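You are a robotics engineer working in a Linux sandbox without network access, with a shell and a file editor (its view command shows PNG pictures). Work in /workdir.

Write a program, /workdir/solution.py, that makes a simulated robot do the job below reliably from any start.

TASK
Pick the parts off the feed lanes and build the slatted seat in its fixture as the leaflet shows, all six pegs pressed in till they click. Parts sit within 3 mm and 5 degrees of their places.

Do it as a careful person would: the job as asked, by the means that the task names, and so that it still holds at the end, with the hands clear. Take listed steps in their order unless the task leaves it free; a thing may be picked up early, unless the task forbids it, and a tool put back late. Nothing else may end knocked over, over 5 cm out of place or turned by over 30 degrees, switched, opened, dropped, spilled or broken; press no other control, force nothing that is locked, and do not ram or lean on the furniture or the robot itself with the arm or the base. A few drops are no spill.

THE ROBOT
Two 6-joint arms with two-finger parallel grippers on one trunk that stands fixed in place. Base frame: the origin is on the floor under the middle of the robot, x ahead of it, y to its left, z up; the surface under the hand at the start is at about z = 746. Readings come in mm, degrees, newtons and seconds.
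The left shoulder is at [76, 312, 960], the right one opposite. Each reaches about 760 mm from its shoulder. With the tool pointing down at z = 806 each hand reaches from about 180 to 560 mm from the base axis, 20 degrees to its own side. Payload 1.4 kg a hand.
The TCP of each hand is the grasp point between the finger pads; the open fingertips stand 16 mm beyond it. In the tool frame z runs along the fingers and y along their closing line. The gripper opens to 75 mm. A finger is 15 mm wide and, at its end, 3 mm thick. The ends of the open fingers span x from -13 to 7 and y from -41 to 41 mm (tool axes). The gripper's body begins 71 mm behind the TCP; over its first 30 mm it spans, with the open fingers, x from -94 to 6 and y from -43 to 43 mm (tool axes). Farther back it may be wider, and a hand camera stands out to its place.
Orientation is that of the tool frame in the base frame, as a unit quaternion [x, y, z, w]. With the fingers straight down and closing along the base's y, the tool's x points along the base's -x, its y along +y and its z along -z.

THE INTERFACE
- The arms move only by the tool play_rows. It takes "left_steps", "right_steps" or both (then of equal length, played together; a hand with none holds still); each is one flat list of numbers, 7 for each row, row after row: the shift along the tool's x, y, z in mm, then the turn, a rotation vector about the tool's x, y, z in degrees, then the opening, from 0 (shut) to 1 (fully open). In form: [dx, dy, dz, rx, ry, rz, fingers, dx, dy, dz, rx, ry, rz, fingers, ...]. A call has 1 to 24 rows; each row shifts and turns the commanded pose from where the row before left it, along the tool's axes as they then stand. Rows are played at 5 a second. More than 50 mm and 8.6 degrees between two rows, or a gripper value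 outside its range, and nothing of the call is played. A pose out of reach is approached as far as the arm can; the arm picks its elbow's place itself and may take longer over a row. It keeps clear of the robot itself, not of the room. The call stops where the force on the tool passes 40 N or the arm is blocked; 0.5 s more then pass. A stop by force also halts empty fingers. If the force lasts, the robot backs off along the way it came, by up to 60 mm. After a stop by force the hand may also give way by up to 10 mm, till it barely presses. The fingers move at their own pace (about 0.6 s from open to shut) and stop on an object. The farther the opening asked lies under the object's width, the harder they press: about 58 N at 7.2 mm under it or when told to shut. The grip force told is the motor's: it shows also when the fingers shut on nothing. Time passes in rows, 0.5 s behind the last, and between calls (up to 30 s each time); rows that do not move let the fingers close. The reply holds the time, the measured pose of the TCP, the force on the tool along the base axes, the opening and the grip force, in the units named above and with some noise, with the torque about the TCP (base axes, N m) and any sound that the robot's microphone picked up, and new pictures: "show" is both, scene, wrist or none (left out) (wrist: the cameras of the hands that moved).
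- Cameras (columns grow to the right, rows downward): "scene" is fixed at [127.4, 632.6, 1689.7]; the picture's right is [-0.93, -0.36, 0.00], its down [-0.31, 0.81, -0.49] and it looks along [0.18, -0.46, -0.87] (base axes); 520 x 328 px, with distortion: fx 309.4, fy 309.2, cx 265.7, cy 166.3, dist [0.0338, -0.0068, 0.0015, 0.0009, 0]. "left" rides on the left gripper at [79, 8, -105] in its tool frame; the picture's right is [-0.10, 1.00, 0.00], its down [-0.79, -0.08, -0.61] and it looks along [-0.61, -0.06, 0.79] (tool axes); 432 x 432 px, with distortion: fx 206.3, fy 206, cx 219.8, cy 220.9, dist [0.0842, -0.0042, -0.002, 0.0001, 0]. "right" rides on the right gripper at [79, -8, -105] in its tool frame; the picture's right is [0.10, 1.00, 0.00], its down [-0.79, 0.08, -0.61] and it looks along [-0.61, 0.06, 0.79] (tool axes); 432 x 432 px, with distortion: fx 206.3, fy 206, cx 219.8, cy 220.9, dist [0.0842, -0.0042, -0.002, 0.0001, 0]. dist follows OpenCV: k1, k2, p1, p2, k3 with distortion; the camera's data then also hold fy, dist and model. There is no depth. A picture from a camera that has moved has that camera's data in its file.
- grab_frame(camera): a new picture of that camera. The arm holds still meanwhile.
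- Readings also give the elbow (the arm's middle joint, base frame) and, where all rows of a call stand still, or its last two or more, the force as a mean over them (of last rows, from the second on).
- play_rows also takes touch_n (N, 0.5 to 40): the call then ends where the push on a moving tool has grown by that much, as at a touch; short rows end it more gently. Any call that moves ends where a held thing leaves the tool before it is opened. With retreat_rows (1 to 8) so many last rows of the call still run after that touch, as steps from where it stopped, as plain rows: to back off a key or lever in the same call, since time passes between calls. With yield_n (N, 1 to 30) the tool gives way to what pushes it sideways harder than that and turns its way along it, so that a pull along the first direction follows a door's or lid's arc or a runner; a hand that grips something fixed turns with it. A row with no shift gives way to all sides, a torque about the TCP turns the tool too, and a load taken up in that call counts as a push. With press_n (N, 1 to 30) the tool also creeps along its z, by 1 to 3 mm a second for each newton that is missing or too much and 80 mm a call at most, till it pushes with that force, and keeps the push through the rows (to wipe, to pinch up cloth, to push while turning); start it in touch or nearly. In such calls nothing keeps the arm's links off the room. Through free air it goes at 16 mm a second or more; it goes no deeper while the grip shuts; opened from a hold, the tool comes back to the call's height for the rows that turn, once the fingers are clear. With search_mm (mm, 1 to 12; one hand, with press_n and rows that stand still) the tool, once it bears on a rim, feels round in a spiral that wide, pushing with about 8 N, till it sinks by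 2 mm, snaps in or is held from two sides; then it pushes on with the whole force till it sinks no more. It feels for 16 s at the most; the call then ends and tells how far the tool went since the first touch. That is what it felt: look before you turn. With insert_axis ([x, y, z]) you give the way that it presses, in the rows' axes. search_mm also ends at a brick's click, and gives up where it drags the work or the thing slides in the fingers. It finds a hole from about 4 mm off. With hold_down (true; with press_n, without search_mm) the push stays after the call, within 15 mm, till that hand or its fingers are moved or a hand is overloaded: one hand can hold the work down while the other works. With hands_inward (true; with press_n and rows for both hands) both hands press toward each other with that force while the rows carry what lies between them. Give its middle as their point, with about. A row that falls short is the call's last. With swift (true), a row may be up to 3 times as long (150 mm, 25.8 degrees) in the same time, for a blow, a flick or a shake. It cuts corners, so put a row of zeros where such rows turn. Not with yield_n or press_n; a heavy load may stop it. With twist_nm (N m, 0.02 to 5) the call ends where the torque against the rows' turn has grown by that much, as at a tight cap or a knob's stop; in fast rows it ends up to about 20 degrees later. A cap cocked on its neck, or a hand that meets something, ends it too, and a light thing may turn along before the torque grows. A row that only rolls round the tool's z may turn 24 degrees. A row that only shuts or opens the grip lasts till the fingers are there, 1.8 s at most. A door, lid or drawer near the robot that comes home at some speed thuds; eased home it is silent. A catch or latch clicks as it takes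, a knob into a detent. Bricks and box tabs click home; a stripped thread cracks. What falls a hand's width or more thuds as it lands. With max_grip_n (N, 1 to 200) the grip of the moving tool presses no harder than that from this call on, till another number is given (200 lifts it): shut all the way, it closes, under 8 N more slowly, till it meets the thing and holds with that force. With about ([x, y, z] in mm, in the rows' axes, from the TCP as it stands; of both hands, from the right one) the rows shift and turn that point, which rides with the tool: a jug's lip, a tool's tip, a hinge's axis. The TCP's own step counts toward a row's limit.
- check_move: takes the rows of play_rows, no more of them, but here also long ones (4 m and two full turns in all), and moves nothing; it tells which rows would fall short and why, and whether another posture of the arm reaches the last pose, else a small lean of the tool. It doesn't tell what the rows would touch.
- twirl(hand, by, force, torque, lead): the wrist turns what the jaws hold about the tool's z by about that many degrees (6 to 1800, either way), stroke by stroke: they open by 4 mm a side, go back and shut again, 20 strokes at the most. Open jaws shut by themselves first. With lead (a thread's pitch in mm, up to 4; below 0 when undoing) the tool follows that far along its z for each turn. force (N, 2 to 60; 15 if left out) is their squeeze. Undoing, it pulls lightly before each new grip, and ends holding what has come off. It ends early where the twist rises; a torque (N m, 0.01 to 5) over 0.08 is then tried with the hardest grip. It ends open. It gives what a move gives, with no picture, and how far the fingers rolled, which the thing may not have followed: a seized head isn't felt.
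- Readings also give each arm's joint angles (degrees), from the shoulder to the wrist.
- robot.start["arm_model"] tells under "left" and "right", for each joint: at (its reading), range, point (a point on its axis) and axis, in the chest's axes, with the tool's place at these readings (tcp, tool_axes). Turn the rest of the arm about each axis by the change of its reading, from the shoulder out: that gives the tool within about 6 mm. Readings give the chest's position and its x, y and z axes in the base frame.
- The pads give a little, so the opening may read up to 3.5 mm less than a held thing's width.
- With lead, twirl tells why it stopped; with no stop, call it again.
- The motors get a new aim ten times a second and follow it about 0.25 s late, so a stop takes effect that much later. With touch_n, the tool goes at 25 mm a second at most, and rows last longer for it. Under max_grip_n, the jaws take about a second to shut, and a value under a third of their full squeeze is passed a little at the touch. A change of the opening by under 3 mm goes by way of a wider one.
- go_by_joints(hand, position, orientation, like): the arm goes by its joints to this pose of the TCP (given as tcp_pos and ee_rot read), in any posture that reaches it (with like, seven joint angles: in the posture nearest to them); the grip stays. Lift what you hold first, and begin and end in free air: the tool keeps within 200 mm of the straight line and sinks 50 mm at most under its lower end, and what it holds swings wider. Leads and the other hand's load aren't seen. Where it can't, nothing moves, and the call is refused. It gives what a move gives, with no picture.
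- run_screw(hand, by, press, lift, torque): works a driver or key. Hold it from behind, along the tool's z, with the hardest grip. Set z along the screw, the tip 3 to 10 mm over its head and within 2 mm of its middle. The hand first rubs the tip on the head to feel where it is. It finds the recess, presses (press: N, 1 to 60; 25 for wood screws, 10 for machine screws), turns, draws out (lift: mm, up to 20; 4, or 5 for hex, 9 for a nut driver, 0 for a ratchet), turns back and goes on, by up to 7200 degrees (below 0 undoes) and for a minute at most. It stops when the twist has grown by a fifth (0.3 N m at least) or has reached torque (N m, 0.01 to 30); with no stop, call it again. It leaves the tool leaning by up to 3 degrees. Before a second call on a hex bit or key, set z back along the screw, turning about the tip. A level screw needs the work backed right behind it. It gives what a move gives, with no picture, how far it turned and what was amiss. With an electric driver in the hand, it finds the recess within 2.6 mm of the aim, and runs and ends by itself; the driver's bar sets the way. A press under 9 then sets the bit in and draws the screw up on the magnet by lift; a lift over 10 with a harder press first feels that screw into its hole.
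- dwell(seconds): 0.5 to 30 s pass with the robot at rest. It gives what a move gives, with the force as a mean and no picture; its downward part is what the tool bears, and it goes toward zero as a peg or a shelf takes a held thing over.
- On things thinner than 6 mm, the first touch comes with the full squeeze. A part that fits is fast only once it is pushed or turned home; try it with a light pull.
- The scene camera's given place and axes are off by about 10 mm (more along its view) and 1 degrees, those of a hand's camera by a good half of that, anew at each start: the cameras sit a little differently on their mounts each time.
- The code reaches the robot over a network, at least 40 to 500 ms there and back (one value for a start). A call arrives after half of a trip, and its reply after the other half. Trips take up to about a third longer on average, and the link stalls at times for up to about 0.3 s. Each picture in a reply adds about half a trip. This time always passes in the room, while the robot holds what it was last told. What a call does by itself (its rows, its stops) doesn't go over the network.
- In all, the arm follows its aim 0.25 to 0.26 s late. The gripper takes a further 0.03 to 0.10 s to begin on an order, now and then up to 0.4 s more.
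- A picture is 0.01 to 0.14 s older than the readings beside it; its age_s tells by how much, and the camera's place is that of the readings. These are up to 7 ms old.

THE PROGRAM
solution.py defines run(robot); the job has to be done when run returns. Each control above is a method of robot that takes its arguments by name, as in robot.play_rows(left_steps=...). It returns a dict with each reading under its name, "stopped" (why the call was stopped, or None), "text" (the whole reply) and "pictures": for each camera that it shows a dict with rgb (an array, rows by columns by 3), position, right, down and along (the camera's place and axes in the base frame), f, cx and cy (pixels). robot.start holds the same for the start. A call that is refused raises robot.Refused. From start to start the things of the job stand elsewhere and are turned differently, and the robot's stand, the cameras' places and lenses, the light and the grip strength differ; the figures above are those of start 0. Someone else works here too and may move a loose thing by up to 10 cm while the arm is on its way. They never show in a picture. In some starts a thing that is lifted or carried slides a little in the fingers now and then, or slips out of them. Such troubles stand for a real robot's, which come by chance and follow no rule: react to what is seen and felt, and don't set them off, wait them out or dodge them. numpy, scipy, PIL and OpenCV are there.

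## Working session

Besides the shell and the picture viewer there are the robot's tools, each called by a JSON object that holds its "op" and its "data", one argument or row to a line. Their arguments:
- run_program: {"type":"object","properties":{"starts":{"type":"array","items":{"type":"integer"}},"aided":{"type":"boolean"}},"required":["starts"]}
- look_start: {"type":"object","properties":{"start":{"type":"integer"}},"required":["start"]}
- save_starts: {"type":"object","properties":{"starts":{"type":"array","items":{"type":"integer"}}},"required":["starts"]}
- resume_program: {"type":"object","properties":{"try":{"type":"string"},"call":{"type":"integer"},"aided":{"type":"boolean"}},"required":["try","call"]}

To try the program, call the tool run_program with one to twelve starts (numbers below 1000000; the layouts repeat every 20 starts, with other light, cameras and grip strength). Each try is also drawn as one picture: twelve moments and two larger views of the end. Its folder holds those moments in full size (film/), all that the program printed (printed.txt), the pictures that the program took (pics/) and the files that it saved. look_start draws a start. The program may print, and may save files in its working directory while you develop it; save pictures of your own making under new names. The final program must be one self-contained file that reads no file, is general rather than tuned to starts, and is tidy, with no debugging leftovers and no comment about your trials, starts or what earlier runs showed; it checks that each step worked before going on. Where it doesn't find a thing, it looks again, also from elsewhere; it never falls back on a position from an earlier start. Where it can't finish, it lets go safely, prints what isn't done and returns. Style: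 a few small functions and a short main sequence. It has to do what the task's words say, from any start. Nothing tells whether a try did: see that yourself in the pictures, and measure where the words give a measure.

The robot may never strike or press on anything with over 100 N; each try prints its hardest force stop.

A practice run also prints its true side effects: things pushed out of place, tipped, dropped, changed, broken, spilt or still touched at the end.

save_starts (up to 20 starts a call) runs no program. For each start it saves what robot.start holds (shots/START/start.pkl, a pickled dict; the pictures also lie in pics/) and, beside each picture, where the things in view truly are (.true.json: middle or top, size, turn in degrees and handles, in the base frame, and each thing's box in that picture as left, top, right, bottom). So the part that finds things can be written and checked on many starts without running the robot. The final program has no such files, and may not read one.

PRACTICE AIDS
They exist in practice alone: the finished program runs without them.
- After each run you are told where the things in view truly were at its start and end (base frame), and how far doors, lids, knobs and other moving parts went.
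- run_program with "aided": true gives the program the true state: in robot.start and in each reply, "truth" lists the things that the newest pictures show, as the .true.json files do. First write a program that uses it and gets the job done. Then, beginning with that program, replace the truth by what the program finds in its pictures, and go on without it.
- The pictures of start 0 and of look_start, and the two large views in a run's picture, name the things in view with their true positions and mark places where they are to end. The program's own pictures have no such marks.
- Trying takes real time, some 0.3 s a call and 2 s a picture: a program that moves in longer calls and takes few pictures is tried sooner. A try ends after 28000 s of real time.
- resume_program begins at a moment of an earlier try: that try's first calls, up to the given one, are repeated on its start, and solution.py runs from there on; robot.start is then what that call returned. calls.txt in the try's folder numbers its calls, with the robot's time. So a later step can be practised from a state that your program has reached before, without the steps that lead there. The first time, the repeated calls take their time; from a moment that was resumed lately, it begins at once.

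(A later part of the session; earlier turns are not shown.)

```bash
cd /workdir; cat src/c_arm.py
```

```text
# ---------------------------------------------------------------- the arms

JOINT_RANGE = np.array([[-148, 173], [-88, 118], [22, 175], [-88, 88], [2, 178], [-118, 118]], float)
LINK_MASSES = ((1, (0, 0, 130), 1.3), (2, (-50, 0, 120), 0.9), (3, (0, 0, 40), 0.4), (4, (0, 0, 20), 0.35),
               (5, (8, 0, 70), 0.7))


def joint_axes(side):
    return np.array([(0, 0, -side), (0, 1, 0), (0, 1, 0), (0, 1, 0), (-side, 0, 0), (0, 0, -side)], float)


def link_frames(side, joints):
    """The frame behind each joint and last that of the tool, in the robot's base frame."""
    links = ((60, 300 * side, 960), (20, 0, 0), (0, 0, 264), (-60, 0, 245), (0, 0, 73.7), (0, 0, 0))
    frames = [np.eye(4)]
    for link, axis, angle in zip(links, joint_axes(side), joints - [0, 0, 0, 0, 90, 0]):
        frames.append(frames[-1] @ pose(*link, *axis * angle))
    return frames[1:] + [frames[-1] @ pose(44, 0, 166.5)]


def solve_joints(side, tools):
    """The joint angles for tool poses in the base frame; beyond reach, the elbow's leaves its range."""
    x, z = tools[..., :3, 0], tools[..., :3, 2]
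    wrist = tools[..., :3, 3] - 166.5 * z - 44 * x - [60, 300 * side, 960]
    yaw, out = np.arctan2(wrist[..., 1], wrist[..., 0]), unit(wrist * [1, 1, 0])
    across = np.cross([0, 0, 1], out)
    pitch = np.arctan2(dot(z, out), z[..., 2]) % (2 * np.pi)
    r, h = dot(wrist, out) - 20 - 73.7 * np.sin(pitch), wrist[..., 2] - 73.7 * np.cos(pitch)
    bend = np.arccos(np.clip((r * r + h * h - 264 ** 2 - 252.2 ** 2) / (2 * 264 * 252.2), -1, 1))
    shoulder = np.arctan2(r, h) - np.arctan2(252.2 * np.sin(bend), 264 + 252.2 * np.cos(bend))
    elbow, unrolled = bend + np.arctan2(60, 245), unit(np.cross(across, z))
    roll = np.arctan2(dot(x, np.cross(z, unrolled)), dot(x, unrolled))
    lean = np.pi / 2 + side * np.arcsin(np.clip(dot(z, across), -1, 1))
    return np.degrees(np.stack([-side * yaw, shoulder, elbow, pitch - shoulder - elbow, lean, -side * roll], -1))


def gravity_torques(side, joints):
    frames = np.array(link_frames(side, joints)[:6])
    axes, moments = np.einsum("jab,jb->ja", frames[:, :3, :3], joint_axes(side)), np.zeros((6, 3))
    for link, centre, mass in LINK_MASSES:
        moments[:link + 1] += (apply(frames[link], centre) - frames[:link + 1, :3, 3]) * mass * 9.81e-3
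    return moments[:, 0] * axes[:, 1] - moments[:, 1] * axes[:, 0]


class Calibration:
    """A Kalman filter for where an arm's camera truly is at given joint readings.

    Its state: the base's shift and turn, the joints' offsets, their flex under the arm's weight, the
    camera's shift on its mount, and a rest that only holds near the last posture.
    """
    REST = np.array([1.0, 1.0, 1.0, 0.25, 0.25, 0.25])

    def __init__(self, side, mount):
        self.side, self.mount, self.base, self.joints = side, mount, np.eye(4), np.zeros(6)
        self.state = np.r_[np.zeros(10), 0, 0.03, 0, 0.85, 1.8, 0, np.zeros(12)]
        self.cov = spread(15, 15, 4, 3, 1, 1, 2, 2, 2, 4, 0.01, 0.12, 0.2, 0.4, 0.6, 0.01,
                          1.5, 1.5, 1.5, 0.5, 0.5, 0.5, *self.REST)

    def camera(self, joints, state=None, torques=None):
        s = self.state if state is None else state
        torques = gravity_torques(self.side, joints) if torques is None else torques
        tool = link_frames(self.side, joints + s[4:10] + s[10:16] * torques)[-1]
        return pose(*s[:3], rz=s[3]) @ self.base @ tool @ self.mount @ pose(*s[16:22] + s[22:])

    def joints_for(self, tools):
        """Roughly the joint readings at which the tool truly has these poses."""
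        s = self.state
        tools = inv(pose(*s[:3], rz=s[3]) @ self.base) @ tools @ self.mount @ inv(self.mount @ pose(*s[16:22]))
        return solve_joints(self.side, tools) - s[4:10] - s[10:16] * [0, 11, 5, 0, 0, 0]

    def predict(self, joints):
        """The camera's pose and covariance."""
        keep = 0.9 * np.exp(-norm(joints - self.joints) / 30)
        fade = np.r_[np.ones(22), [keep] * 6]
        self.state, self.joints = self.state * fade, joints
        self.cov = self.cov * np.outer(fade, fade) + spread(*np.zeros(22), *self.REST) * (1 - keep ** 2)
        torques = gravity_torques(self.side, joints)
        self.guess = self.camera(joints, None, torques)
        self.slope = np.array([twist(inv(self.guess) @ self.camera(joints, self.state + 0.01 * axis, torques))
                               for axis in np.eye(28)]).T / 0.01
        return self.guess, self.slope @ self.cov @ self.slope.T

    def update(self, view):
        before = self.slope @ self.cov @ self.slope.T
        gain = self.cov @ self.slope.T @ inv(before)
        self.state = self.state + gain @ twist(inv(self.guess) @ view.pose)
        self.cov = self.cov - gain @ (before - view.cov) @ gain.T


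def told_camera(picture):
    axes = np.array([picture["right"], picture["down"], picture["along"]]).T
    return pose(*picture["position"], *Rotation.from_matrix(axes).as_rotvec(degrees=True))


class Arm:
    """One arm. Its moves take true tool poses in the world frame."""

    def __init__(self, robot, name):
        self.robot, self.name, self.side = robot, name, 1 if name == "left" else -1
        self.load, self.source, self.fingers, self.heard = None, None, 1.0, ""
        self.read(robot.start)
        self.aim, self.lag = self.reading, np.eye(4)
        self.told_mount = inv(self.reading) @ told_camera(robot.start["pictures"][name])
        self.calibration = Calibration(self.side, self.told_mount)

    def read(self, reply):
        turn = Rotation.from_quat(reply[self.name + "_ee_rot"]).as_rotvec(degrees=True)
        self.reading = pose(*reply[self.name + "_tcp_pos"], *turn)
        self.opening, self.reply = reply[self.name + "_grip_width"], reply
        self.force = np.array(reply[self.name + "_ft_force"])

    @property
    def joints(self):
        return solve_joints(self.side, self.reading)

    @property
    def mount(self):
        return self.calibration.mount

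    def tool(self, joints=None):
        return self.calibration.camera(self.joints if joints is None else joints) @ inv(self.mount)

    def reading_for(self, goal):
        """The pose that the arm reads when its tool truly is at the goal."""
        reading = inv(self.calibration.base) @ goal
        for _ in range(3):
            joints = solve_joints(self.side, reading)
            reading = link_frames(self.side, joints)[-1] @ inv(self.tool(joints)) @ goal
        return reading

    def slack(self, goals):
        """How many degrees are left to the nearest end of a joint's range at each of these goals."""
        joints = self.calibration.joints_for(goals)
        return np.minimum(joints - JOINT_RANGE[:, 0], JOINT_RANGE[:, 1] - joints).min(-1)

    def within_reach(self, goal):
        """The goal, with the tool leaning outward as far as the arm needs it to."""
        out = goal[:3, 3] - apply(self.calibration.base, [60, 300 * self.side, 0])
        axis, leans = np.cross(out, [0, 0, 1]) / norm(out[:2]), []
        for angle in range(0, 46, 3):
            leans.append(pose(*goal[:3, 3], *axis * angle) @ pose(*-goal[:3, 3]) @ goal)
            if self.slack(leans[-1]) > 4:
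                break
        return max(leans, key=self.slack)

    def play(self, path, wait=0, free=True, **options):
        """Play a path of readings. In free air the arm's present lag behind its aim is made up for."""
        if free:
            self.lag = inv(self.reading) @ self.aim
        rows = []
        for point in path:
            point = point @ self.lag
            step = twist(inv(self.aim) @ point)
            count = int(max(norm(step[:3]) / 45, norm(step[3:]) / 8)) + 1
            points = [between(self.aim, point, k / count) for k in range(count + 1)]
            rows += [[*twist(inv(a) @ b), self.fingers] for a, b in zip(points, points[1:])]
            self.aim = point
        rows += [[0, 0, 0, 0, 0, 0, self.fingers]] * wait
        for k in range(0, len(rows), 24):
            steps = {self.name + "_steps": [float(v) for row in rows[k:k + 24] for v in row]}
            self.read(self.robot.play_rows(**steps, **options))
            self.heard += self.reply["text"]
            stopped = self.reply["stopped"] or "out of reach" in self.reply["text"]
            if stopped:
                self.aim, self.lag = self.reading, np.eye(4)
            if self.load and self.opening < 4:
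                raise Failed(f"the {self.load.kind} slipped out of the fingers")
            if stopped:
                return False
        return True

    def move(self, *goals, speed=30, **options):
        """Go through the goals in straight lines, at that many mm a row."""
        path, last = [], self.reading
        for goal in map(self.reading_for, goals):
            count = int(norm(goal[:3, 3] - last[:3, 3]) / speed) + 1
            path += [between(last, goal, (k + 1) / count) for k in range(count)]
            last = goal
        return self.play(path, **options)

    def press(self, *goals, speed=3, **options):
        """Aim through goals that lie beyond what the tool touches: the soft joints turn that into a push."""
        path, last = [], self.aim @ inv(self.lag)
        for goal in map(self.reading_for, goals):
            step = twist(inv(last) @ goal)
            count = int(max(norm(step[:3]), 1.5 * norm(step[3:])) / speed) + 1
            path += [between(last, goal, (k + 1) / count) for k in range(count)]
            last = goal
        return self.play(path, free=False, **options)

    def relax(self):
        self.press(self.tool(), speed=6)

    def swing(self, goal):
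        """Go to the goal by the joints, starting and stopping softly."""
        change = solve_joints(self.side, self.reading_for(goal)) - self.joints
        count = int(max(abs(change[:3]).max() / 4, abs(change).max() / 6)) + 2
        shares = (1 - np.cos(np.linspace(0, np.pi, count + 1)[1:])) / 2
        return self.play([link_frames(self.side, self.joints + change * share)[-1] for share in shares])

    def settle(self, goal, within, most=15):
        """Move to the goal, and on in small steps against the joints' friction until the readings agree."""
        for k, share in enumerate((1, 0.7, *[0.45] * 8)):
            miss = twist(inv(self.tool()) @ goal)
            if norm(miss * [1, 1, 1, 1.5, 1.5, 1.5]) < within + 0.25 * k or not self.move(between(self.tool(), goal, share)):
                break
        print("    settled", k, twist(inv(self.tool()) @ goal)) #D
        if norm((goal - self.tool())[:3, 3]) > most:
            raise Failed(f"the {self.name} hand did not get to its place")

    def grip(self, opening, **options):
        wait = 2 + int(abs(opening / 75 - self.fingers) * 4)
        self.fingers = min(opening / 75, 1.0)
        self.play([], wait=wait, free=False, **options)

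    def picture(self):
        """A picture taken once the arm is at rest."""
        for _ in range(4):
            picture, before = self.robot.grab_frame(camera=self.name)["pictures"][self.name], self.reading
            self.reading = told_camera(picture) @ inv(self.told_mount)
            if norm((self.reading - before)[:3, 3]) < 2:
                break
            print("  moved", twist(inv(before) @ self.reading)) #D
        return picture

    def view(self, picture=None, joints=None):
        view = View(picture or self.picture(), *self.calibration.predict(self.joints if joints is None else joints))
        view.mask_hand(self.mount, self.opening)
        return view
```

```bash
cd /workdir; cat src/d_survey.py
```

```text
# ---------------------------------------------------------------- the cell

SLOTS = {"pale slat": [pose(x, 0, 9, rz=90) for x in (-116, 0, 116)],
         "brown slat": [pose(x, 0, 9, rz=90) for x in (-58, 58)],
         "side rail": [pose(0, y, 27) for y in (-90, 90)],
         "cross rail": [pose(x, 0, 31.5, rz=90) for x in (-116, 116)],
         "peg": [pose(x, y, 46) for x in (116, 0, -116) for y in (-90, 90)]}
GROUND = np.array([box(-900, 900, -900, 900, -99, TABLE), box(-151, 151, -160, 160, -99, 0),
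                   box(-171, -146, -440, -168, -99, 70), box(-171, -146, 168, 530, -99, 70)])
RIGID = spread(*[1e-3] * 6)
CARRY = 140
PEG_RED = 0.085
PEG_SPREAD = spread(3, 3, 1.5, 2.5, 2.5, 0.01)
PEG_BODY = np.array([point for point in grid(*[np.linspace(-8, 8, 7)] * 2, np.arange(-39, 5, 2.7))
                     if norm(point[:2]) < (9 if point[2] > -5 else 4.8)])
NUDGES = poses(grid(*[range(-4, 5, 2)] * 2, *[[0]] * 4))


class Cell:
    """The arms and all that is known to lie on the table."""

    def __init__(self, robot):
        self.robot, self.arms = robot, [Arm(robot, "right"), Arm(robot, "left")]
        self.fixed = [Thing("fixture", FIXTURE, np.eye(4), RIGID), Thing("stand", STAND, np.eye(4), RIGID)]
        self.loose, self.placed, self.setbacks = [], [], 0

    def things(self, but=None):
        return [thing for thing in self.fixed + self.placed + self.loose if thing is not but]

    def all(self, kind):
        return [thing for thing in self.loose if thing.kind == kind]

    def free_slots(self, kind):
        return [slot for slot in SLOTS[kind] if apart(slot, [thing for thing in self.placed if thing.kind == kind])]

    def missing(self, kind):
        return len(self.all(kind)) < len(self.free_slots(kind))

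    def unclicked(self):
        return [thing for thing in self.placed if thing.kind == "peg" and not thing.clicked]

    def doubt(self, *shape):
        """Random costs that grow with each step that gained nothing, so that a plan that failed is not made again."""
        return np.random.default_rng(self.setbacks).random(shape) * self.setbacks

    def look(self, arm, reaches=(3, 2, 1.5, 1, 1), view=None):
        """Take a picture, and correct the arm's calibration and the things' poses by it."""
        view = view or arm.view()
        things = self.things() + [arm.load] * bool(arm.load)
        fit(view, [thing for thing in things if thing.kind != "leaflet"], reaches)
        arm.calibration.update(view)
        return view


def apart(at, things, gap=40):
    return all(norm((at - thing.pose)[:3, 3]) > gap for thing in things)


def gaps(boxes, points):
    """The distance from each point to the nearest box, negative inside."""
    beyond = np.maximum(boxes[:, 0] - points[:, None], points[:, None] - boxes[:, 1])
    return (norm(np.maximum(beyond, 0), axis=2) + np.minimum(beyond.max(2), 0)).min(1)


def room(points, things, enough=12):
    """The free space round each point, counted up to what is enough."""
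    flat = points.reshape(-1, 3)
    free = np.full(len(flat), float(enough))
    for boxes, at in [*((part[None], np.eye(4)) for part in GROUND), *((t.shape.boxes, t.pose) for t in things)]:
        local = apply(inv(at), flat)
        near = ((local > boxes.min((0, 1)) - enough) & (local < boxes.max((0, 1)) + enough)).all(1)
        free[near] = np.minimum(free[near], gaps(boxes, local[near]))
    return free.reshape(points.shape[:-1])


def hand_points(arm, opening):
    """Points on the outside of the fingers, the gripper's body and its camera, in the tool frame."""
    points = []
    for z in (16, 12, 7, 1, -6, -14, -23, -32, -38, -44, -54):
        thick = np.interp(-z, (-16, -13, -5, 11, 29, 45, 62), (2.5, 3, 4.3, 7.1, 14.7, 21.3, 23))
        back = np.interp(-z, (-16, -2.5, 10, 26, 38, 44), (-6, -17, -25, -36, -62, -94))
        for x, y in ((7, 0), (7, thick), (back / 2, 0), (back / 2, 0.8 * thick), (back, 0), (back, 0.5 * thick)):
            points += [(x, side * (opening / 2 + y), z) for side in (-1, 1)]
    return np.vstack([points, grid((-94, -60, -27, 6), (-44, -22, 0, 22, 44), (-62, -95, -130)),
                      grid((61, 77, 94), 8 * arm.side + np.array([-15, 0, 15]), (-106, -123, -140))])


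def travel(arm, goal):
    """Go up to the carrying height, over, and stop above the goal."""
    here = arm.tool()
    if here[2, 3] < CARRY - 15:
        arm.move(arm.within_reach(raised(here, CARRY - here[2, 3])))
    arm.swing(arm.within_reach(raised(goal, max(CARRY - goal[2, 3], 0))))


def park(arm):
    goal = arm.calibration.base @ pose(270, 400 * arm.side, 970) @ DOWN
    if norm((goal - arm.tool())[:3, 3]) > 40:
        travel(arm, goal)


def make_way(cell, arm):
    for other in cell.arms:
        if other is not arm:
            park(other)


# ---------------------------------------------------------------- finding the work

def calibrate_mount(arm, pictures):
    """Find the camera's place on the hand from the fingers' outline, which is the same in all pictures."""
    view = View({**pictures[0], "rgb": np.mean([p["rgb"] for p in pictures], axis=0)}, np.eye(4), RIGID)
    shape, steps = finger_shape(arm.opening), np.arange(-12, 12.1, 1.5)
    places = poses(grid(steps, steps, 2 * steps, [0], [0], [0])) @ inv(arm.mount)
    fingers = Thing("fingers", shape, places[rate(view, shape, places, 1.5).argmax()], spread(4, 4, 4, 0.5, 0.5, 0.5), True)
    fit(view, [fingers], (3, 2, 2, 1.5, 1, 1, 1))
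    print("mount", twist(inv(fingers.pose)), fingers.support) #D
    arm.calibration.mount = inv(fingers.pose)


def merit(thing):
    return thing.support * thing.samples / (thing.samples + 20)


def best_fit(view, kind, shape, places, cov, blur=1.2, reaches=(3, 2, 1.5, 1, 1), tries=3, scenery=()):
    """Fit a thing from the best rated of these places in the world, and return the best fit."""
    places, results = inv(view.pose) @ places, []
    for index in np.argsort(-rate(view, shape, places, blur))[:tries]:
        results.append(Thing(kind, shape, places[index], cov, True))
        fit(view, results[-1:], reaches, scenery)
    best = max(results, key=merit)
    return Thing(kind, shape, view.pose @ best.pose, cov, False, best.support, best.samples)


def refind(view, thing, changes, cov, scenery=()):
    """Search round the thing's last pose, and move it there if it fits the view clearly better elsewhere."""
    here = view.pose @ view.seen_from(thing)
    stays, moved = (best_fit(view, thing.kind, thing.shape, places, cov, scenery=scenery)
                    for places in (here[None], changes @ here))
    if merit(moved) > merit(stays) + 0.04:
        print("! refound", thing.kind, twist(inv(here) @ moved.pose), merit(stays), merit(moved)) #D
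        thing.pose, thing.cov = inv(view.pose) @ moved.pose if thing.held else moved.pose, cov


def plate_contrast(view, places):
    """How much brighter the fixture's blocks are than its plate, if it lay at each of these places."""
    grey = view.smooth.min(2)
    at = lambda points: view.project(apply(inv(view.pose) @ places, points))
    blocks = np.vstack([FIXTURE.boxes.mean(1), grid((-100, -50, 50, 100), (-146, 146), [8])])
    white = sample(cv2.blur(cv2.dilate(grey, np.ones((5, 5))), (5, 5)), at(blocks))
    dark = sample(grey * view.clear, at(grid(range(-120, 121, 40), range(-90, 91, 45), [0])))
    return white.mean(1) - np.where(dark > 0, dark, 130).mean(1)


def spot_fixture(view):
    places = poses(grid(range(250, 560, 10), range(-120, 220, 10), (730, 750, 770), [0], [0], range(-16, 17, 4)))
    score, steps = plate_contrast(view, places), np.arange(-8, 9, 4)
    for _ in range(4):
        best = places[score.argmax()]
        score[norm((places - best)[:, :2, 3], axis=1) < 21] = -np.inf
        near = best @ poses(grid(steps, steps, 2 * steps, steps / 2, steps / 2, steps / 2))
        near = near[np.argsort(-plate_contrast(view, near))[:3000]]
        found = best_fit(view, "fixture", FIXTURE, near, spread(20, 20, 20, 4, 4, 4), 2, (5, 4, 3, 2, 1.5, 1, 1), 4)
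        if found.support > 0.66 and found.samples > 150:
            return found.pose
    return None


def find_fixture(arm):
    """Look over the table for the fixture, and put the world frame on it. Returns the view, placed in that frame."""
    for x, y, z in ((290, 70, 990), (370, 70, 970), (220, 0, 990), (290, 220, 990)):
        arm.swing(pose(x, y * arm.side, z) @ DOWN)
        view = arm.view()
        seen = spot_fixture(view)
        if seen is not None:
            arm.calibration.base = inv(pose(*seen[:2, 3], 750))
            view.pose, view.cov = inv(seen) @ view.pose, spread(1, 1, 1, 0.2, 0.2, 0.2)
            return view
    raise Failed("the fixture was not found")


def calibrate(cell, arm):
    """Find the fixture, and calibrate the arm and its camera on views of it."""
    first, joints, shots = find_fixture(arm), arm.joints, []
    for goal in (pose(-30, 60 * arm.side, 170), pose(-10, 20 * arm.side, 140, rz=-75 * arm.side),
                 pose(-45, 200 * arm.side, 190, rx=15), pose(-45, 120 * arm.side, 150, rx=-15)):
        arm.swing(arm.within_reach(goal @ DOWN))
        shots.append((arm.picture(), arm.joints))
    calibrate_mount(arm, [picture for picture, _ in shots])
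    arm.calibration.predict(joints)
    arm.calibration.update(first)
    for shot in shots:
        cell.look(arm, (4, 3, 2, 1.5, 1, 1), arm.view(*shot))


def lane_pose(kind, x, y):
    """Where a part lies in the V-shaped rests of a lane."""
    return pose(x, y, 20 + SHAPES[kind].size[1:].sum() / 8 ** 0.5, rx=45)


def redness_of(view, part):
    pixels = view.pixels(apply(part.pose, [[x, 0, part.shape.size[2] / 2] for x in range(-70, 71, 10)]))[None]
    return np.median(np.append(sample(view.redness, pixels)[sample(view.clear, pixels) > 0], 0))


def spot_parts(view, side):
    """Fits of all kinds of parts to what this view shows of the lane at that side, each with its score."""
    places, found = grid(range(-12, 13, 6), side * np.arange(170, 540, 2.0)), []
    for kind in ("pale slat", "side rail", "cross rail"):
        trials = np.array([lane_pose(kind, *place) for place in places])
        score = rate(view, SHAPES[kind], inv(view.pose) @ trials, 1.2)
        for _ in range(7):
            best = score.argmax()
            score[abs(places[:, 1] - places[best, 1]) < 20] = -np.inf
            part = best_fit(view, kind, SHAPES[kind], trials[[best]], spread(4, 3, 3, 1.5, 0.7, 0.7))
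            red, (aside, _, depth) = redness_of(view, part), view.seen_from(part)[:3, 3]
            if red > 0.11 and kind == "pale slat":
                part.kind, part.shape = "brown slat", SHAPES["brown slat"]
            if merit(part) > 0.55 and red > 0.01 and (red > 0.11) == (part.kind == "brown slat"):
                found.append((merit(part) - 0.3 * abs(aside) / depth, part))
    return found


def spot_leaflet(view):
    places = poses(grid(range(240, 420, 8), range(-200, 200, 12), [TABLE], [0], [0], range(-18, 19, 6))) @ pose(ry=-63)
    return best_fit(view, "leaflet", LEAFLET, places, spread(2, 10, 10, 4, 1, 2), 3, (6, 4, 3, 2, 1.5, 1))


def covered(view, points, things):
    """Whether one of the points is hidden behind one of the things."""
    points = np.vstack([view.pose[:3, 3], points])
    return any(hidden(thing.shape.boxes, *np.split(apply(inv(thing.pose), points), [1])).any() for thing in things)


def in_sight(view, points, things):
    """Whether the view shows all these points, and from near by."""
    near = norm(points[0] - view.pose[:3, 3]) < 400
    return near and sample(view.clear, view.pixels([points])).min() > 0.9 and not covered(view, points, things)


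def head_missing(view, peg, things):
    """Whether the view shows that there is no peg's head where this one's should be."""
    head = peg.pose[:3, 3] + grid((-3, 3), (-3, 3), [0])
    return sample(view.redness, view.pixels([head])).max() < 0.05 and in_sight(view, head, things)


def landing(view, pixel, gap, things):
    """The first point on the pixel's ray that comes that near to anything."""
    ray = view.pose[:3, 3] + unit(view.rays([pixel])) * np.arange(60, 600, 1.5)[:, None]
    return ray[np.argmax(room(ray, things) < gap)]


def red_cover(view, places):
    """How well a peg at each of these places would fill a red patch of the view."""
    pixels = view.project(apply(inv(view.pose) @ places, PEG_BODY))
    red = np.clip(sample(view.redness, pixels) / 0.06 - 1, -1, 1) * sample(view.clear, pixels)
    return red.mean(1) * np.sqrt(norm(pixels - pixels.mean(1, keepdims=True), axis=2).mean(1))


def lying_peg(head, views, things):
    """Search for the pose of a peg that lies with its head about there and best fills the red patches of the views."""
    views, rng = [view for view in views if in_sight(view, head[None], things)], np.random.default_rng(0)
    places = np.array([pose(*head, rz=turn) @ pose(ry=tilt) for turn in range(0, 360, 6) for tilt in (60, 72, 84)])
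    for size in (4, 4, 3, 2, 1, 0):
        free = room(apply(places, [[0, 0, 0], [0, 0, -37]]), things, 16)
        score = sum(red_cover(view, places) for view in views) - abs(free - [9, 4]) @ [0.15, 0.15]
        steps = size * rng.normal(size=(400, 6)) * [1, 1, 1, 2, 2, 0]
        places = np.tile(places[np.argsort(-score)[:20]], (20, 1, 1)) @ poses(steps)
    return places[:3]


def spot_pegs(view, views, things):
    """Fits of a standing or lying peg to each dark red patch of the view that the things do not account for."""
    red, pegs = np.uint8((view.redness * view.clear > PEG_RED) & (view.smooth[..., 1] < 140)), []
    thickness = cv2.GaussianBlur(cv2.distanceTransform(red, cv2.DIST_L2, 5), (0, 0), 1.5)
    for pixel in np.argwhere((thickness > 1) & (thickness == cv2.dilate(thickness, np.ones((15, 15)))))[:, ::-1]:
        hit, standing, fits = landing(view, pixel, 0, things)[None], view.on_level([pixel], TABLE + 40)[0], []
        behind = {thing.kind for thing in things if gaps(thing.shape.boxes, apply(inv(thing.pose), hit)) < 4}
        if behind & {"brown slat", "peg"} or norm(standing - view.pose[:3, 3]) > 400:
            continue
        if not covered(view, standing, things) and room(standing - [0, 0, 30], things) > 2:
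            fits.append(best_fit(view, "peg", PEG, pose(*standing) @ NUDGES, PEG_SPREAD, scenery=things))
        if "leaflet" not in behind and not any(merit(peg) > 0.6 for peg in fits):
            places = lying_peg(landing(view, pixel, 9, things), views, things)
            fits.append(best_fit(view, "peg", PEG, places, PEG_SPREAD / 3, scenery=things))
        pegs += sorted(((merit(peg) * (0.85 + 0.15 * peg.pose[2, 2]), peg) for peg in fits), key=lambda fit: fit[0])[-1:]
    return pegs


def add_pegs(cell, views, least):
    """Add the missing pegs, as far as these views show them with at least that score and agree on them."""
    things = cell.things()
    for score, peg in sorted((fit for view in views for fit in spot_pegs(view, views, things)), key=lambda fit: -fit[0]):
        new = apart(peg.pose, [other for other in cell.things() if other.kind == "peg"], 14)
        if score > least and new and cell.missing("peg") and not any(head_missing(view, peg, cell.things()) for view in views):
            cell.loose.append(peg)
            print("peg", round(score, 2), twist(peg.pose)) #D


def survey(cell, arm, shift):
    """Look over the arm's feed lane and add the parts in it, then look over its half of the table. Returns the views."""
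    make_way(cell, arm)
    views = []
    for y in (215, 335) if arm.side > 0 else (-270, -370):
        travel(arm, pose(-45 + shift, y + shift, 190, rx=15) @ DOWN)
        views.append(cell.look(arm, (4, 3, 2, 1.5, 1, 1)))
    for score, part in sorted((fit for view in views for fit in spot_parts(view, arm.side)), key=lambda fit: -fit[0]):
        if apart(part.pose, cell.loose):
            cell.loose.append(part)
            print("part", part.kind, round(score, 2), twist(part.pose), round(redness_of(views[0], part), 2), round(redness_of(views[1], part), 2)) #D
    for x, y, turn, lean in ((170, 270, 0, 20), (215, 270, 100, 0), (170, 90, 0, 20)):
        travel(arm, pose(x + shift, (y - 2 * shift) * arm.side, 150, rz=turn * arm.side) @ DOWN @ pose(ry=-lean))
        views.append(cell.look(arm, (5, 4, 3, 2, 1.5, 1, 1)))
    return views


def take_stock(cell):
    """Find all that is still to be built in, looking again from elsewhere while something is missing."""
    cell.loose = []
    for shift, least in ((0, 0.52), (25, 0.48), (-25, 0.42)):
        views = [view for arm in cell.arms for view in survey(cell, arm, shift)]
        leaflet = max(map(spot_leaflet, views[4::5]), key=merit)
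        if merit(leaflet) > 0.5 and not cell.all("leaflet"):
            cell.loose.append(leaflet)
        print("leaflet", twist(leaflet.pose @ pose(ry=63)), merit(leaflet)) #D
        add_pegs(cell, views, least)
        if not any(map(cell.missing, SLOTS)):
            return
        print("! stock", [len(cell.all(kind)) - len(cell.free_slots(kind)) for kind in SLOTS]) #D
```

```bash
cd /workdir; cat src/e_parts.py src/y_main.py src/z_debug.py
```

```text
# ---------------------------------------------------------------- slats and rails

def holding(arm, at):
    """The tool pose that puts the held thing at this pose."""
    return at @ inv(arm.mount @ arm.load.pose)


SLIDES = poses(grid(range(-12, 13, 3), [0], range(-9, 10, 3), [0], range(-15, 16, 3), [0]))


def check_load(cell, arm):
    """Look, and return where the held thing is. It may have slid in the fingers."""
    view, load = arm.view(), arm.load
    load.cov = load.cov + spread(0.7, 0.3, 0.7, 1, 1, 0.3)
    tool = view.pose @ inv(arm.mount)
    refind(view, load, tool @ SLIDES @ inv(tool), spread(2, 1, 2, 3, 2, 1), cell.things())
    return cell.look(arm, view=view).pose @ load.pose


def release(cell, arm, opening, things):
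    """Open the fingers, add what they held to these things, and lift the hand off it."""
    load, arm.load = arm.load, None
    thing = Thing(load.kind, load.shape, arm.tool() @ arm.mount @ load.pose, spread(1, 1, 2, 2, 1.5, 0.5))
    things.append(thing)
    arm.grip(opening)
    arm.move(raised(arm.tool(), 20), speed=7)
    arm.move(arm.within_reach(raised(arm.tool(), 70 if load.kind != "peg" else 25)))
    return thing


def lift(cell, arm, thing, held, cov):
    """Lift the thing that the fingers have shut on, and see how it lies in them."""
    cell.loose.remove(thing)
    arm.load, arm.source = Thing(thing.kind, thing.shape, inv(arm.mount) @ held, cov, True), thing.pose
    arm.move(raised(arm.tool(), 15), speed=6)
    arm.move(arm.within_reach(raised(arm.tool(), 70)))
    check_load(cell, arm)


def way_in(kind, slot, flip=1):
    """How a part gets into its slot: two stages, each a pose to set it down at and the axis to slide it along.

    A pose is a twist in the slot's frame. The part is tilted so that it cannot slide past its stop.
    """
    lead = [flip, flip, 0] if kind == "side rail" else [-1, flip, 0]
    if kind == "pale slat" and abs(slot[0, 3]) > 100:
        lead[0], stages = np.sign(slot[0, 3]), [((-3, -3.5, 0, 4, 0, 0), 1), ((-3, 5, 0, 2, 2, 0), 0)]
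    elif kind == "cross rail":
        stages = [((-3, -3.5, 10, -7, 0, 0), 1), ((-3, 4, 2, 0, -2.5, 0), 0)]
    else:
        stages = [((-3, -3.5, 0, -7, 2, 0), 0), ((4, -3, -5, -7, 0, 0), 1)]
    along, across, _ = slot[:3, :3].T @ lead
    signs = np.array([along, across, 1, across, along, 1])
    return [(start * signs, np.eye(6)[axis] * signs) for start, axis in stages]


def place_slack(arm, kind, slot, grasp):
    return min(arm.slack(raised(at @ grasp, 25)) for at in (slot, slot @ pose(*way_in(kind, slot)[0][0])))


def plan_part(arm, part, slot):
    """The best grasp (in the part's frame) and the way round in the slot, with a score for ease of reach."""
    plans = []
    for turn, offset, pitch in itertools.product((0, 180), (38, 0, -38), (0, 10, -10, 20, -20)):
        grasp = pose(rz=turn) @ pose(-offset, 0, part.shape.size[2] / 2 + 1.5) @ DOWN @ pose(ry=pitch)
        pick = min(arm.slack(part.pose @ grasp), arm.slack(raised(part.pose @ grasp, 40)), 18)
        for goal in (slot, slot @ pose(rz=180)) if pick > 0 else ():
            slack = min(pick, place_slack(arm, part.kind, goal, grasp))
            plans.append((slack - 0.05 * (38 - offset) - 0.2 * abs(pitch), grasp, goal))
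    return max(plans, key=lambda plan: plan[0], default=(-99, None, None))


def next_part(cell, kind):
    """Share out the loose parts of this kind to the free slots, and return the job that is to be done first."""
    parts, slots = cell.all(kind), cell.free_slots(kind)
    jobs = [[max(((*plan_part(arm, part, slot), arm, part) for arm in cell.arms), key=lambda job: job[0])
             for slot in slots] for part in parts]
    shares = ([row[k] for row, k in zip(jobs, order)] for order in itertools.permutations(range(len(slots))))
    share = max(shares, key=lambda share: sum(min(job[0], 0) * 10 + job[0] for job in share))
    print('plan', *[f'{j[0]:.1f} {j[3].name} {twist(j[2]).round()[[0,1,5]]} {twist(j[1]).round()};' for j in share]) #D
    return min(share, key=lambda job: job[4].pose[1, 3])[1:]


def ease_in(cell, arm, part, grasp, opening):
    """Roll and shift the grasp a little, so that the open fingers pass between the part and its neighbours."""
    changes = grid([0], range(-5, 6), [8], (-9, -6, -3, 0, 3, 6, 9), [0], [0])
    grasps = backed(grasp @ poses(changes), 8)
    free = room(apply(part.pose @ grasps, hand_points(arm, opening)), cell.things(), 5).min(1)
    best = np.argmax(free - abs(changes[:, 1]) / 10 - (changes[:, 3] / 7) ** 2)
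    print("ease", changes[best], free[best]) #D
    return grasps[best]


def pick_part(cell, arm, part, grasp):
    opening = part.shape.size[1] + 14
    arm.fingers = opening / 75
    approach = ease_in(cell, arm, part, grasp, opening)
    travel(arm, backed(part.pose @ approach, 50))
    for gap in (60, 26):
        arm.settle(backed(part.pose @ approach, gap), 2.5)
        part.cov = part.cov + spread(1, 1, 1, 0.5, 0.2, 0.2)
        cell.look(arm)
        if merit(part) < 0.4:
            raise Failed(f"a {part.kind} is no longer where it was seen")
        approach = ease_in(cell, arm, part, grasp, opening)
    arm.settle(backed(part.pose @ approach, 20), 1)
    arm.settle(part.pose @ approach, 1.2)
    print("at grasp", twist(inv(part.pose @ approach) @ arm.tool())) #D
    arm.grip(0)
    print("opening", arm.opening) #D
    if abs(arm.opening - part.shape.size[1]) > 5:
        raise Failed(f"the fingers missed the {part.kind}")
    held = twist(inv(arm.tool()) @ part.pose @ grasp) * [1, 0, 1, 0, 1, 0]
    lift(cell, arm, part, pose(*held) @ inv(grasp), spread(2, 1, 2, 3, 2, 1))
    print("in hand", twist(arm.mount @ arm.load.pose @ grasp)) #D


def work_in(cell, arm, slot, flip):
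    """Set the held part down beside its place, slide it up against two stops in turn, and press it home."""
    stages, up = way_in(arm.load.kind, slot, flip), np.eye(6)[2]
    at = lambda place: holding(arm, slot @ pose(*place))
    believed = lambda: twist(inv(slot) @ arm.tool() @ arm.mount @ arm.load.pose)
    for height in (50, 28):
        arm.settle(arm.within_reach(at(stages[0][0] + height * up)), 2)
        check_load(cell, arm)
    arm.move(at(stages[0][0] + 22 * up))
    arm.settle(at(stages[0][0] + 17 * up), 1.2)
    print("hover", believed(), stages[0][0]) #D
    for start, way in stages:
        arm.press(at(start))
        here = believed()
        print("down", here, arm.force) #D
        arm.press(*(at(here + way * min(3 * k, 12) + up * (-7, -2)[k % 2]) for k in range(1, 8)))
        print("slid", believed(), arm.force) #D
    arm.press(at(8 * way - 8 * up), at(-16 * up))
    arm.press(*(at(6 * way * side - 16 * up) for side in (1, -1, 1, -1, 0)), speed=6)
    print("wiggled", believed(), arm.force) #D
    arm.relax()
    miss = twist(inv(slot) @ check_load(cell, arm))
    print("relaxed", miss, arm.force) #D
    return miss[2] < 2.2


def seat_part(cell, arm, slot):
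    for flip in (1, -1, 1, -1):
        if work_in(cell, arm, slot, flip):
            break
        print("! retry", arm.load.kind, twist(slot)[:2]) #D
        arm.move(raised(arm.tool(), 30), speed=6)
    part = release(cell, arm, arm.load.shape.size[1] + 9, cell.placed)
    cell.look(arm)
    print("placed", part.kind, twist(inv(slot) @ part.pose), part.support) #D
    if abs(twist(inv(slot) @ part.pose)[:3]).max() > 3.5:
        print("! not seated") #D
        cell.placed.remove(part)
        cell.loose.append(part)
        raise Failed(f"a {part.kind} does not lie in its place")


def fit_part(cell, kind):
    grasp, slot, arm, part = next_part(cell, kind)
    make_way(cell, arm)
    pick_part(cell, arm, part, grasp)
    travel(arm, holding(arm, slot))
    seat_part(cell, arm, slot)


# ---------------------------------------------------------------- the job

def in_the_way(cell):
    """The loose pegs that lie where the seat is to be."""
    return [peg for peg in cell.all("peg") if (abs(apply(peg.pose, PEG_POINTS)[:, :2]) < 149).all(1).any()]


def next_step(cell):
    """Do the next thing that the leaflet asks for."""
    if cell.unclicked():
        return press_peg(cell, cell.unclicked()[0])
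    kind = next(kind for kind in SLOTS if cell.free_slots(kind))
    _save(cell, kind) #D
    if not cell.all(kind):
        raise Failed(f"no {kind} was found")
    if kind == "peg":
        return fit_peg(cell)
    if in_the_way(cell):
        return move_peg(cell, in_the_way(cell)[0])
    return fit_part(cell, kind)


def let_go(cell, arm):
    """Put down what the arm holds, and take the open hand clear."""
    if arm.load and arm.opening < 4:
        cell.loose.append(Thing(arm.load.kind, arm.load.shape, arm.tool() @ arm.mount @ arm.load.pose, RIGID))
        arm.load = None
    elif arm.load and arm.load.kind == "peg":
        put_down_peg(cell, arm)
    elif arm.load:
        travel(arm, holding(arm, arm.source))
        arm.settle(holding(arm, raised(arm.source, 25)), 2)
        arm.move(holding(arm, arm.source), speed=4)
        release(cell, arm, arm.opening + 9, cell.loose)
    elif not arm.fingers:
        arm.grip(max(arm.opening + 9, PEG_OPENING))
    park(arm)


def left_to_do(cell):
    places = [f"place a {kind}" for kind in SLOTS for _ in cell.free_slots(kind)]
    return places + ["click a peg home"] * (len(cell.free_slots("peg")) + len(cell.unclicked()))


def assemble(cell):
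    """Build the seat step by step. After a setback, look over the table anew and go on from there."""
    take_stock(cell)
    while left_to_do(cell) and cell.setbacks < 7:
        before = len(left_to_do(cell))
        try:
            next_step(cell)
        except Failed as failure:
            print(f"Setback: {failure}.")
            _save(cell, "setback") #D
            for arm in cell.arms:
                let_go(cell, arm)
            take_stock(cell)
        cell.setbacks = 0 if len(left_to_do(cell)) < before else cell.setbacks + 1


def withdraw(cell, arm):
    """Take the hand clear at the end, with its fingers open."""
    try:
        let_go(cell, arm)
    except (Failed, cell.robot.Refused):
        arm.load = None
        arm.grip(75)
        arm.move(arm.within_reach(raised(arm.tool(), 80)))


def run(robot):
    cell = Cell(robot)
    try:
        for arm in cell.arms:
            make_way(cell, arm)
            calibrate(cell, arm)
        assemble(cell)
    except (Failed, robot.Refused) as failure:
        print(f"Stopped: {failure}.")
    for arm in cell.arms:
        withdraw(cell, arm)
    undone = ", ".join(left_to_do(cell))
    print(f"Not done: {undone}." if undone else "Done: the seat is built and all pegs are home.")


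import pickle as _pk, traceback as _tb
_LOG = []
import time as _tm
_T0 = _tm.time()
import builtins as _bi
_TXT = open('trace.txt', 'w')
def print(*a, **k):
    _bi.print(*a, file=_TXT, flush=True)
    if str(a[0]).startswith(('RESULT', 'Traceback', 'Not', 'Done', '!', 'Setback', 'Stopped')): _bi.print(*a)
_N = [0]
np.set_printoptions(suppress=True, linewidth=200, precision=2)
def _draw(view, things, sc=2):
    im = cv2.resize(view.rgb[..., ::-1].astype('u1'), None, fx=sc, fy=sc, interpolation=cv2.INTER_CUBIC)
    for th in things:
        keep = th.support, th.samples
        m = match(view, th, things, 1)
        th.support, th.samples = keep
        if m:
            for p, z, w in zip(view.project(apply(view.seen_from(th), m[0])), m[1], m[3]):
                cv2.circle(im, tuple((((p + .5) * sc - .5) * 16).astype(int)), 14, (0, 200, 0) if w > 0 and norm(p - z) < .9 else (0, 0, 255), -1, cv2.LINE_AA, 4)
    return im
_look = Cell.look
def _look2(self, arm, *a, **k):
    view = _look(self, arm, *a, **k)
    _N[0] += 1
    ths = self.things() + [arm.load] * bool(arm.load)
    print(f"  look{_N[0]} {arm.name} t={arm.reply['t']} rt={_tm.time() - _T0:.0f} cpu={_tm.process_time():.0f} c={_C[0]} innov", twist(inv(arm.calibration.guess) @ view.pose).round(1), ' '.join(f"{t.kind[:2]}{'*' if t.held else ''}{t.support:.2f}/{t.samples}" for t in ths if t.samples > 5))
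    cv2.imwrite(f'look{_N[0]:03d}.jpg', _draw(view, ths))
    _LOG.append(dict(n=_N[0], arm=arm.name, joints=arm.calibration.joints, opening=arm.opening, pose=view.pose, cov=view.cov, call=_C[0], png=cv2.imencode('.png', view.rgb.astype('u1'))[1], mount=arm.mount, lens=view.lens, dist=view.dist, guess=arm.calibration.guess,
                     things=[(t.kind, t.pose, t.held, t.support) for t in ths], truth=getattr(self.robot, 'truth', None)))
    return view
Cell.look = _look2
_C = [0]
class _Spy:
    def __init__(s, robot): s._r = robot; s.start = robot.start; s.Refused = robot.Refused; s.truth = robot.start.get('truth')
    def __getattr__(s, n):
        def f(**k):
            r = getattr(s._r, n)(**k); _C[0] += 1
            if r.get('truth'): s.truth = r['truth']
            extra = [l for l in r['text'].split('\n') if n != 'grab_frame' and not l.startswith(('t:', 'left_', 'right_', 'chest', 'left joints', 'right joints', 'pictures'))]
            if extra: print(f'  [call {_C[0]} t={r.get("t")}]', ' | '.join(extra))
            return r
        return f
_run = run
def run(robot):
    try:
        globals().get('_main', _run)(_Spy(robot))
    except Exception:
        print(_tb.format_exc())
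    _pk.dump(_LOG, open('log.pkl', 'wb'))


def _thing_out(t):
    return t and dict(kind=t.kind, pose=t.pose, cov=t.cov, held=t.held, support=t.support, samples=t.samples, clicked=t.clicked)
def _thing_in(d):
    if not d: return None
    t = Thing(d['kind'], {**SHAPES, 'fixture': FIXTURE, 'peg': PEG, 'stand': STAND, 'leaflet': globals().get('LEAFLET')}[d['kind']], d['pose'], d['cov'], d['held'])
    t.support, t.samples, t.clicked = d['support'], d['samples'], d.get('clicked', False)
    return t
def _save(cell, tag):
    st = dict(call=_C[0], tag=tag, arms=[dict(name=a.name, told_mount=a.told_mount, fingers=a.fingers, aim=a.aim, lag=a.lag, load=_thing_out(a.load), source=a.source, cal=dict(a.calibration.__dict__)) for a in cell.arms],
              lists={k: [_thing_out(t) for t in v] for k, v in cell.__dict__.items() if isinstance(v, list) and k != 'arms'})
    _pk.dump(st, open(f'state{_C[0]:04d}.pkl', 'wb'))
    print(f'== checkpoint {_C[0]} {tag}')
def _restore(robot, st):
    _init = Arm.__init__
    def init(self, robot, name):
        d = [a for a in st['arms'] if a['name'] == name][0]
        self.robot, self.name, self.side = robot, name, 1 if name == 'left' else -1
        self.load, self.fingers, self.heard, self.lag = _thing_in(d['load']), d['fingers'], '', d['lag']
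        self.read(robot.start); self.told_mount = d['told_mount']; self.source = d.get('source')
        self.aim = d['aim'] if d['aim'] is not None else self.reading @ self.lag
        self.calibration = Calibration(self.side, d['cal']['mount']); self.calibration.__dict__.update(d['cal'])
    Arm.__init__ = init
    cell = Cell(robot)
    Arm.__init__ = _init
    for k, v in st['lists'].items(): setattr(cell, k, [_thing_in(t) for t in v])
    _C[0] = st['call']
    return cell
```

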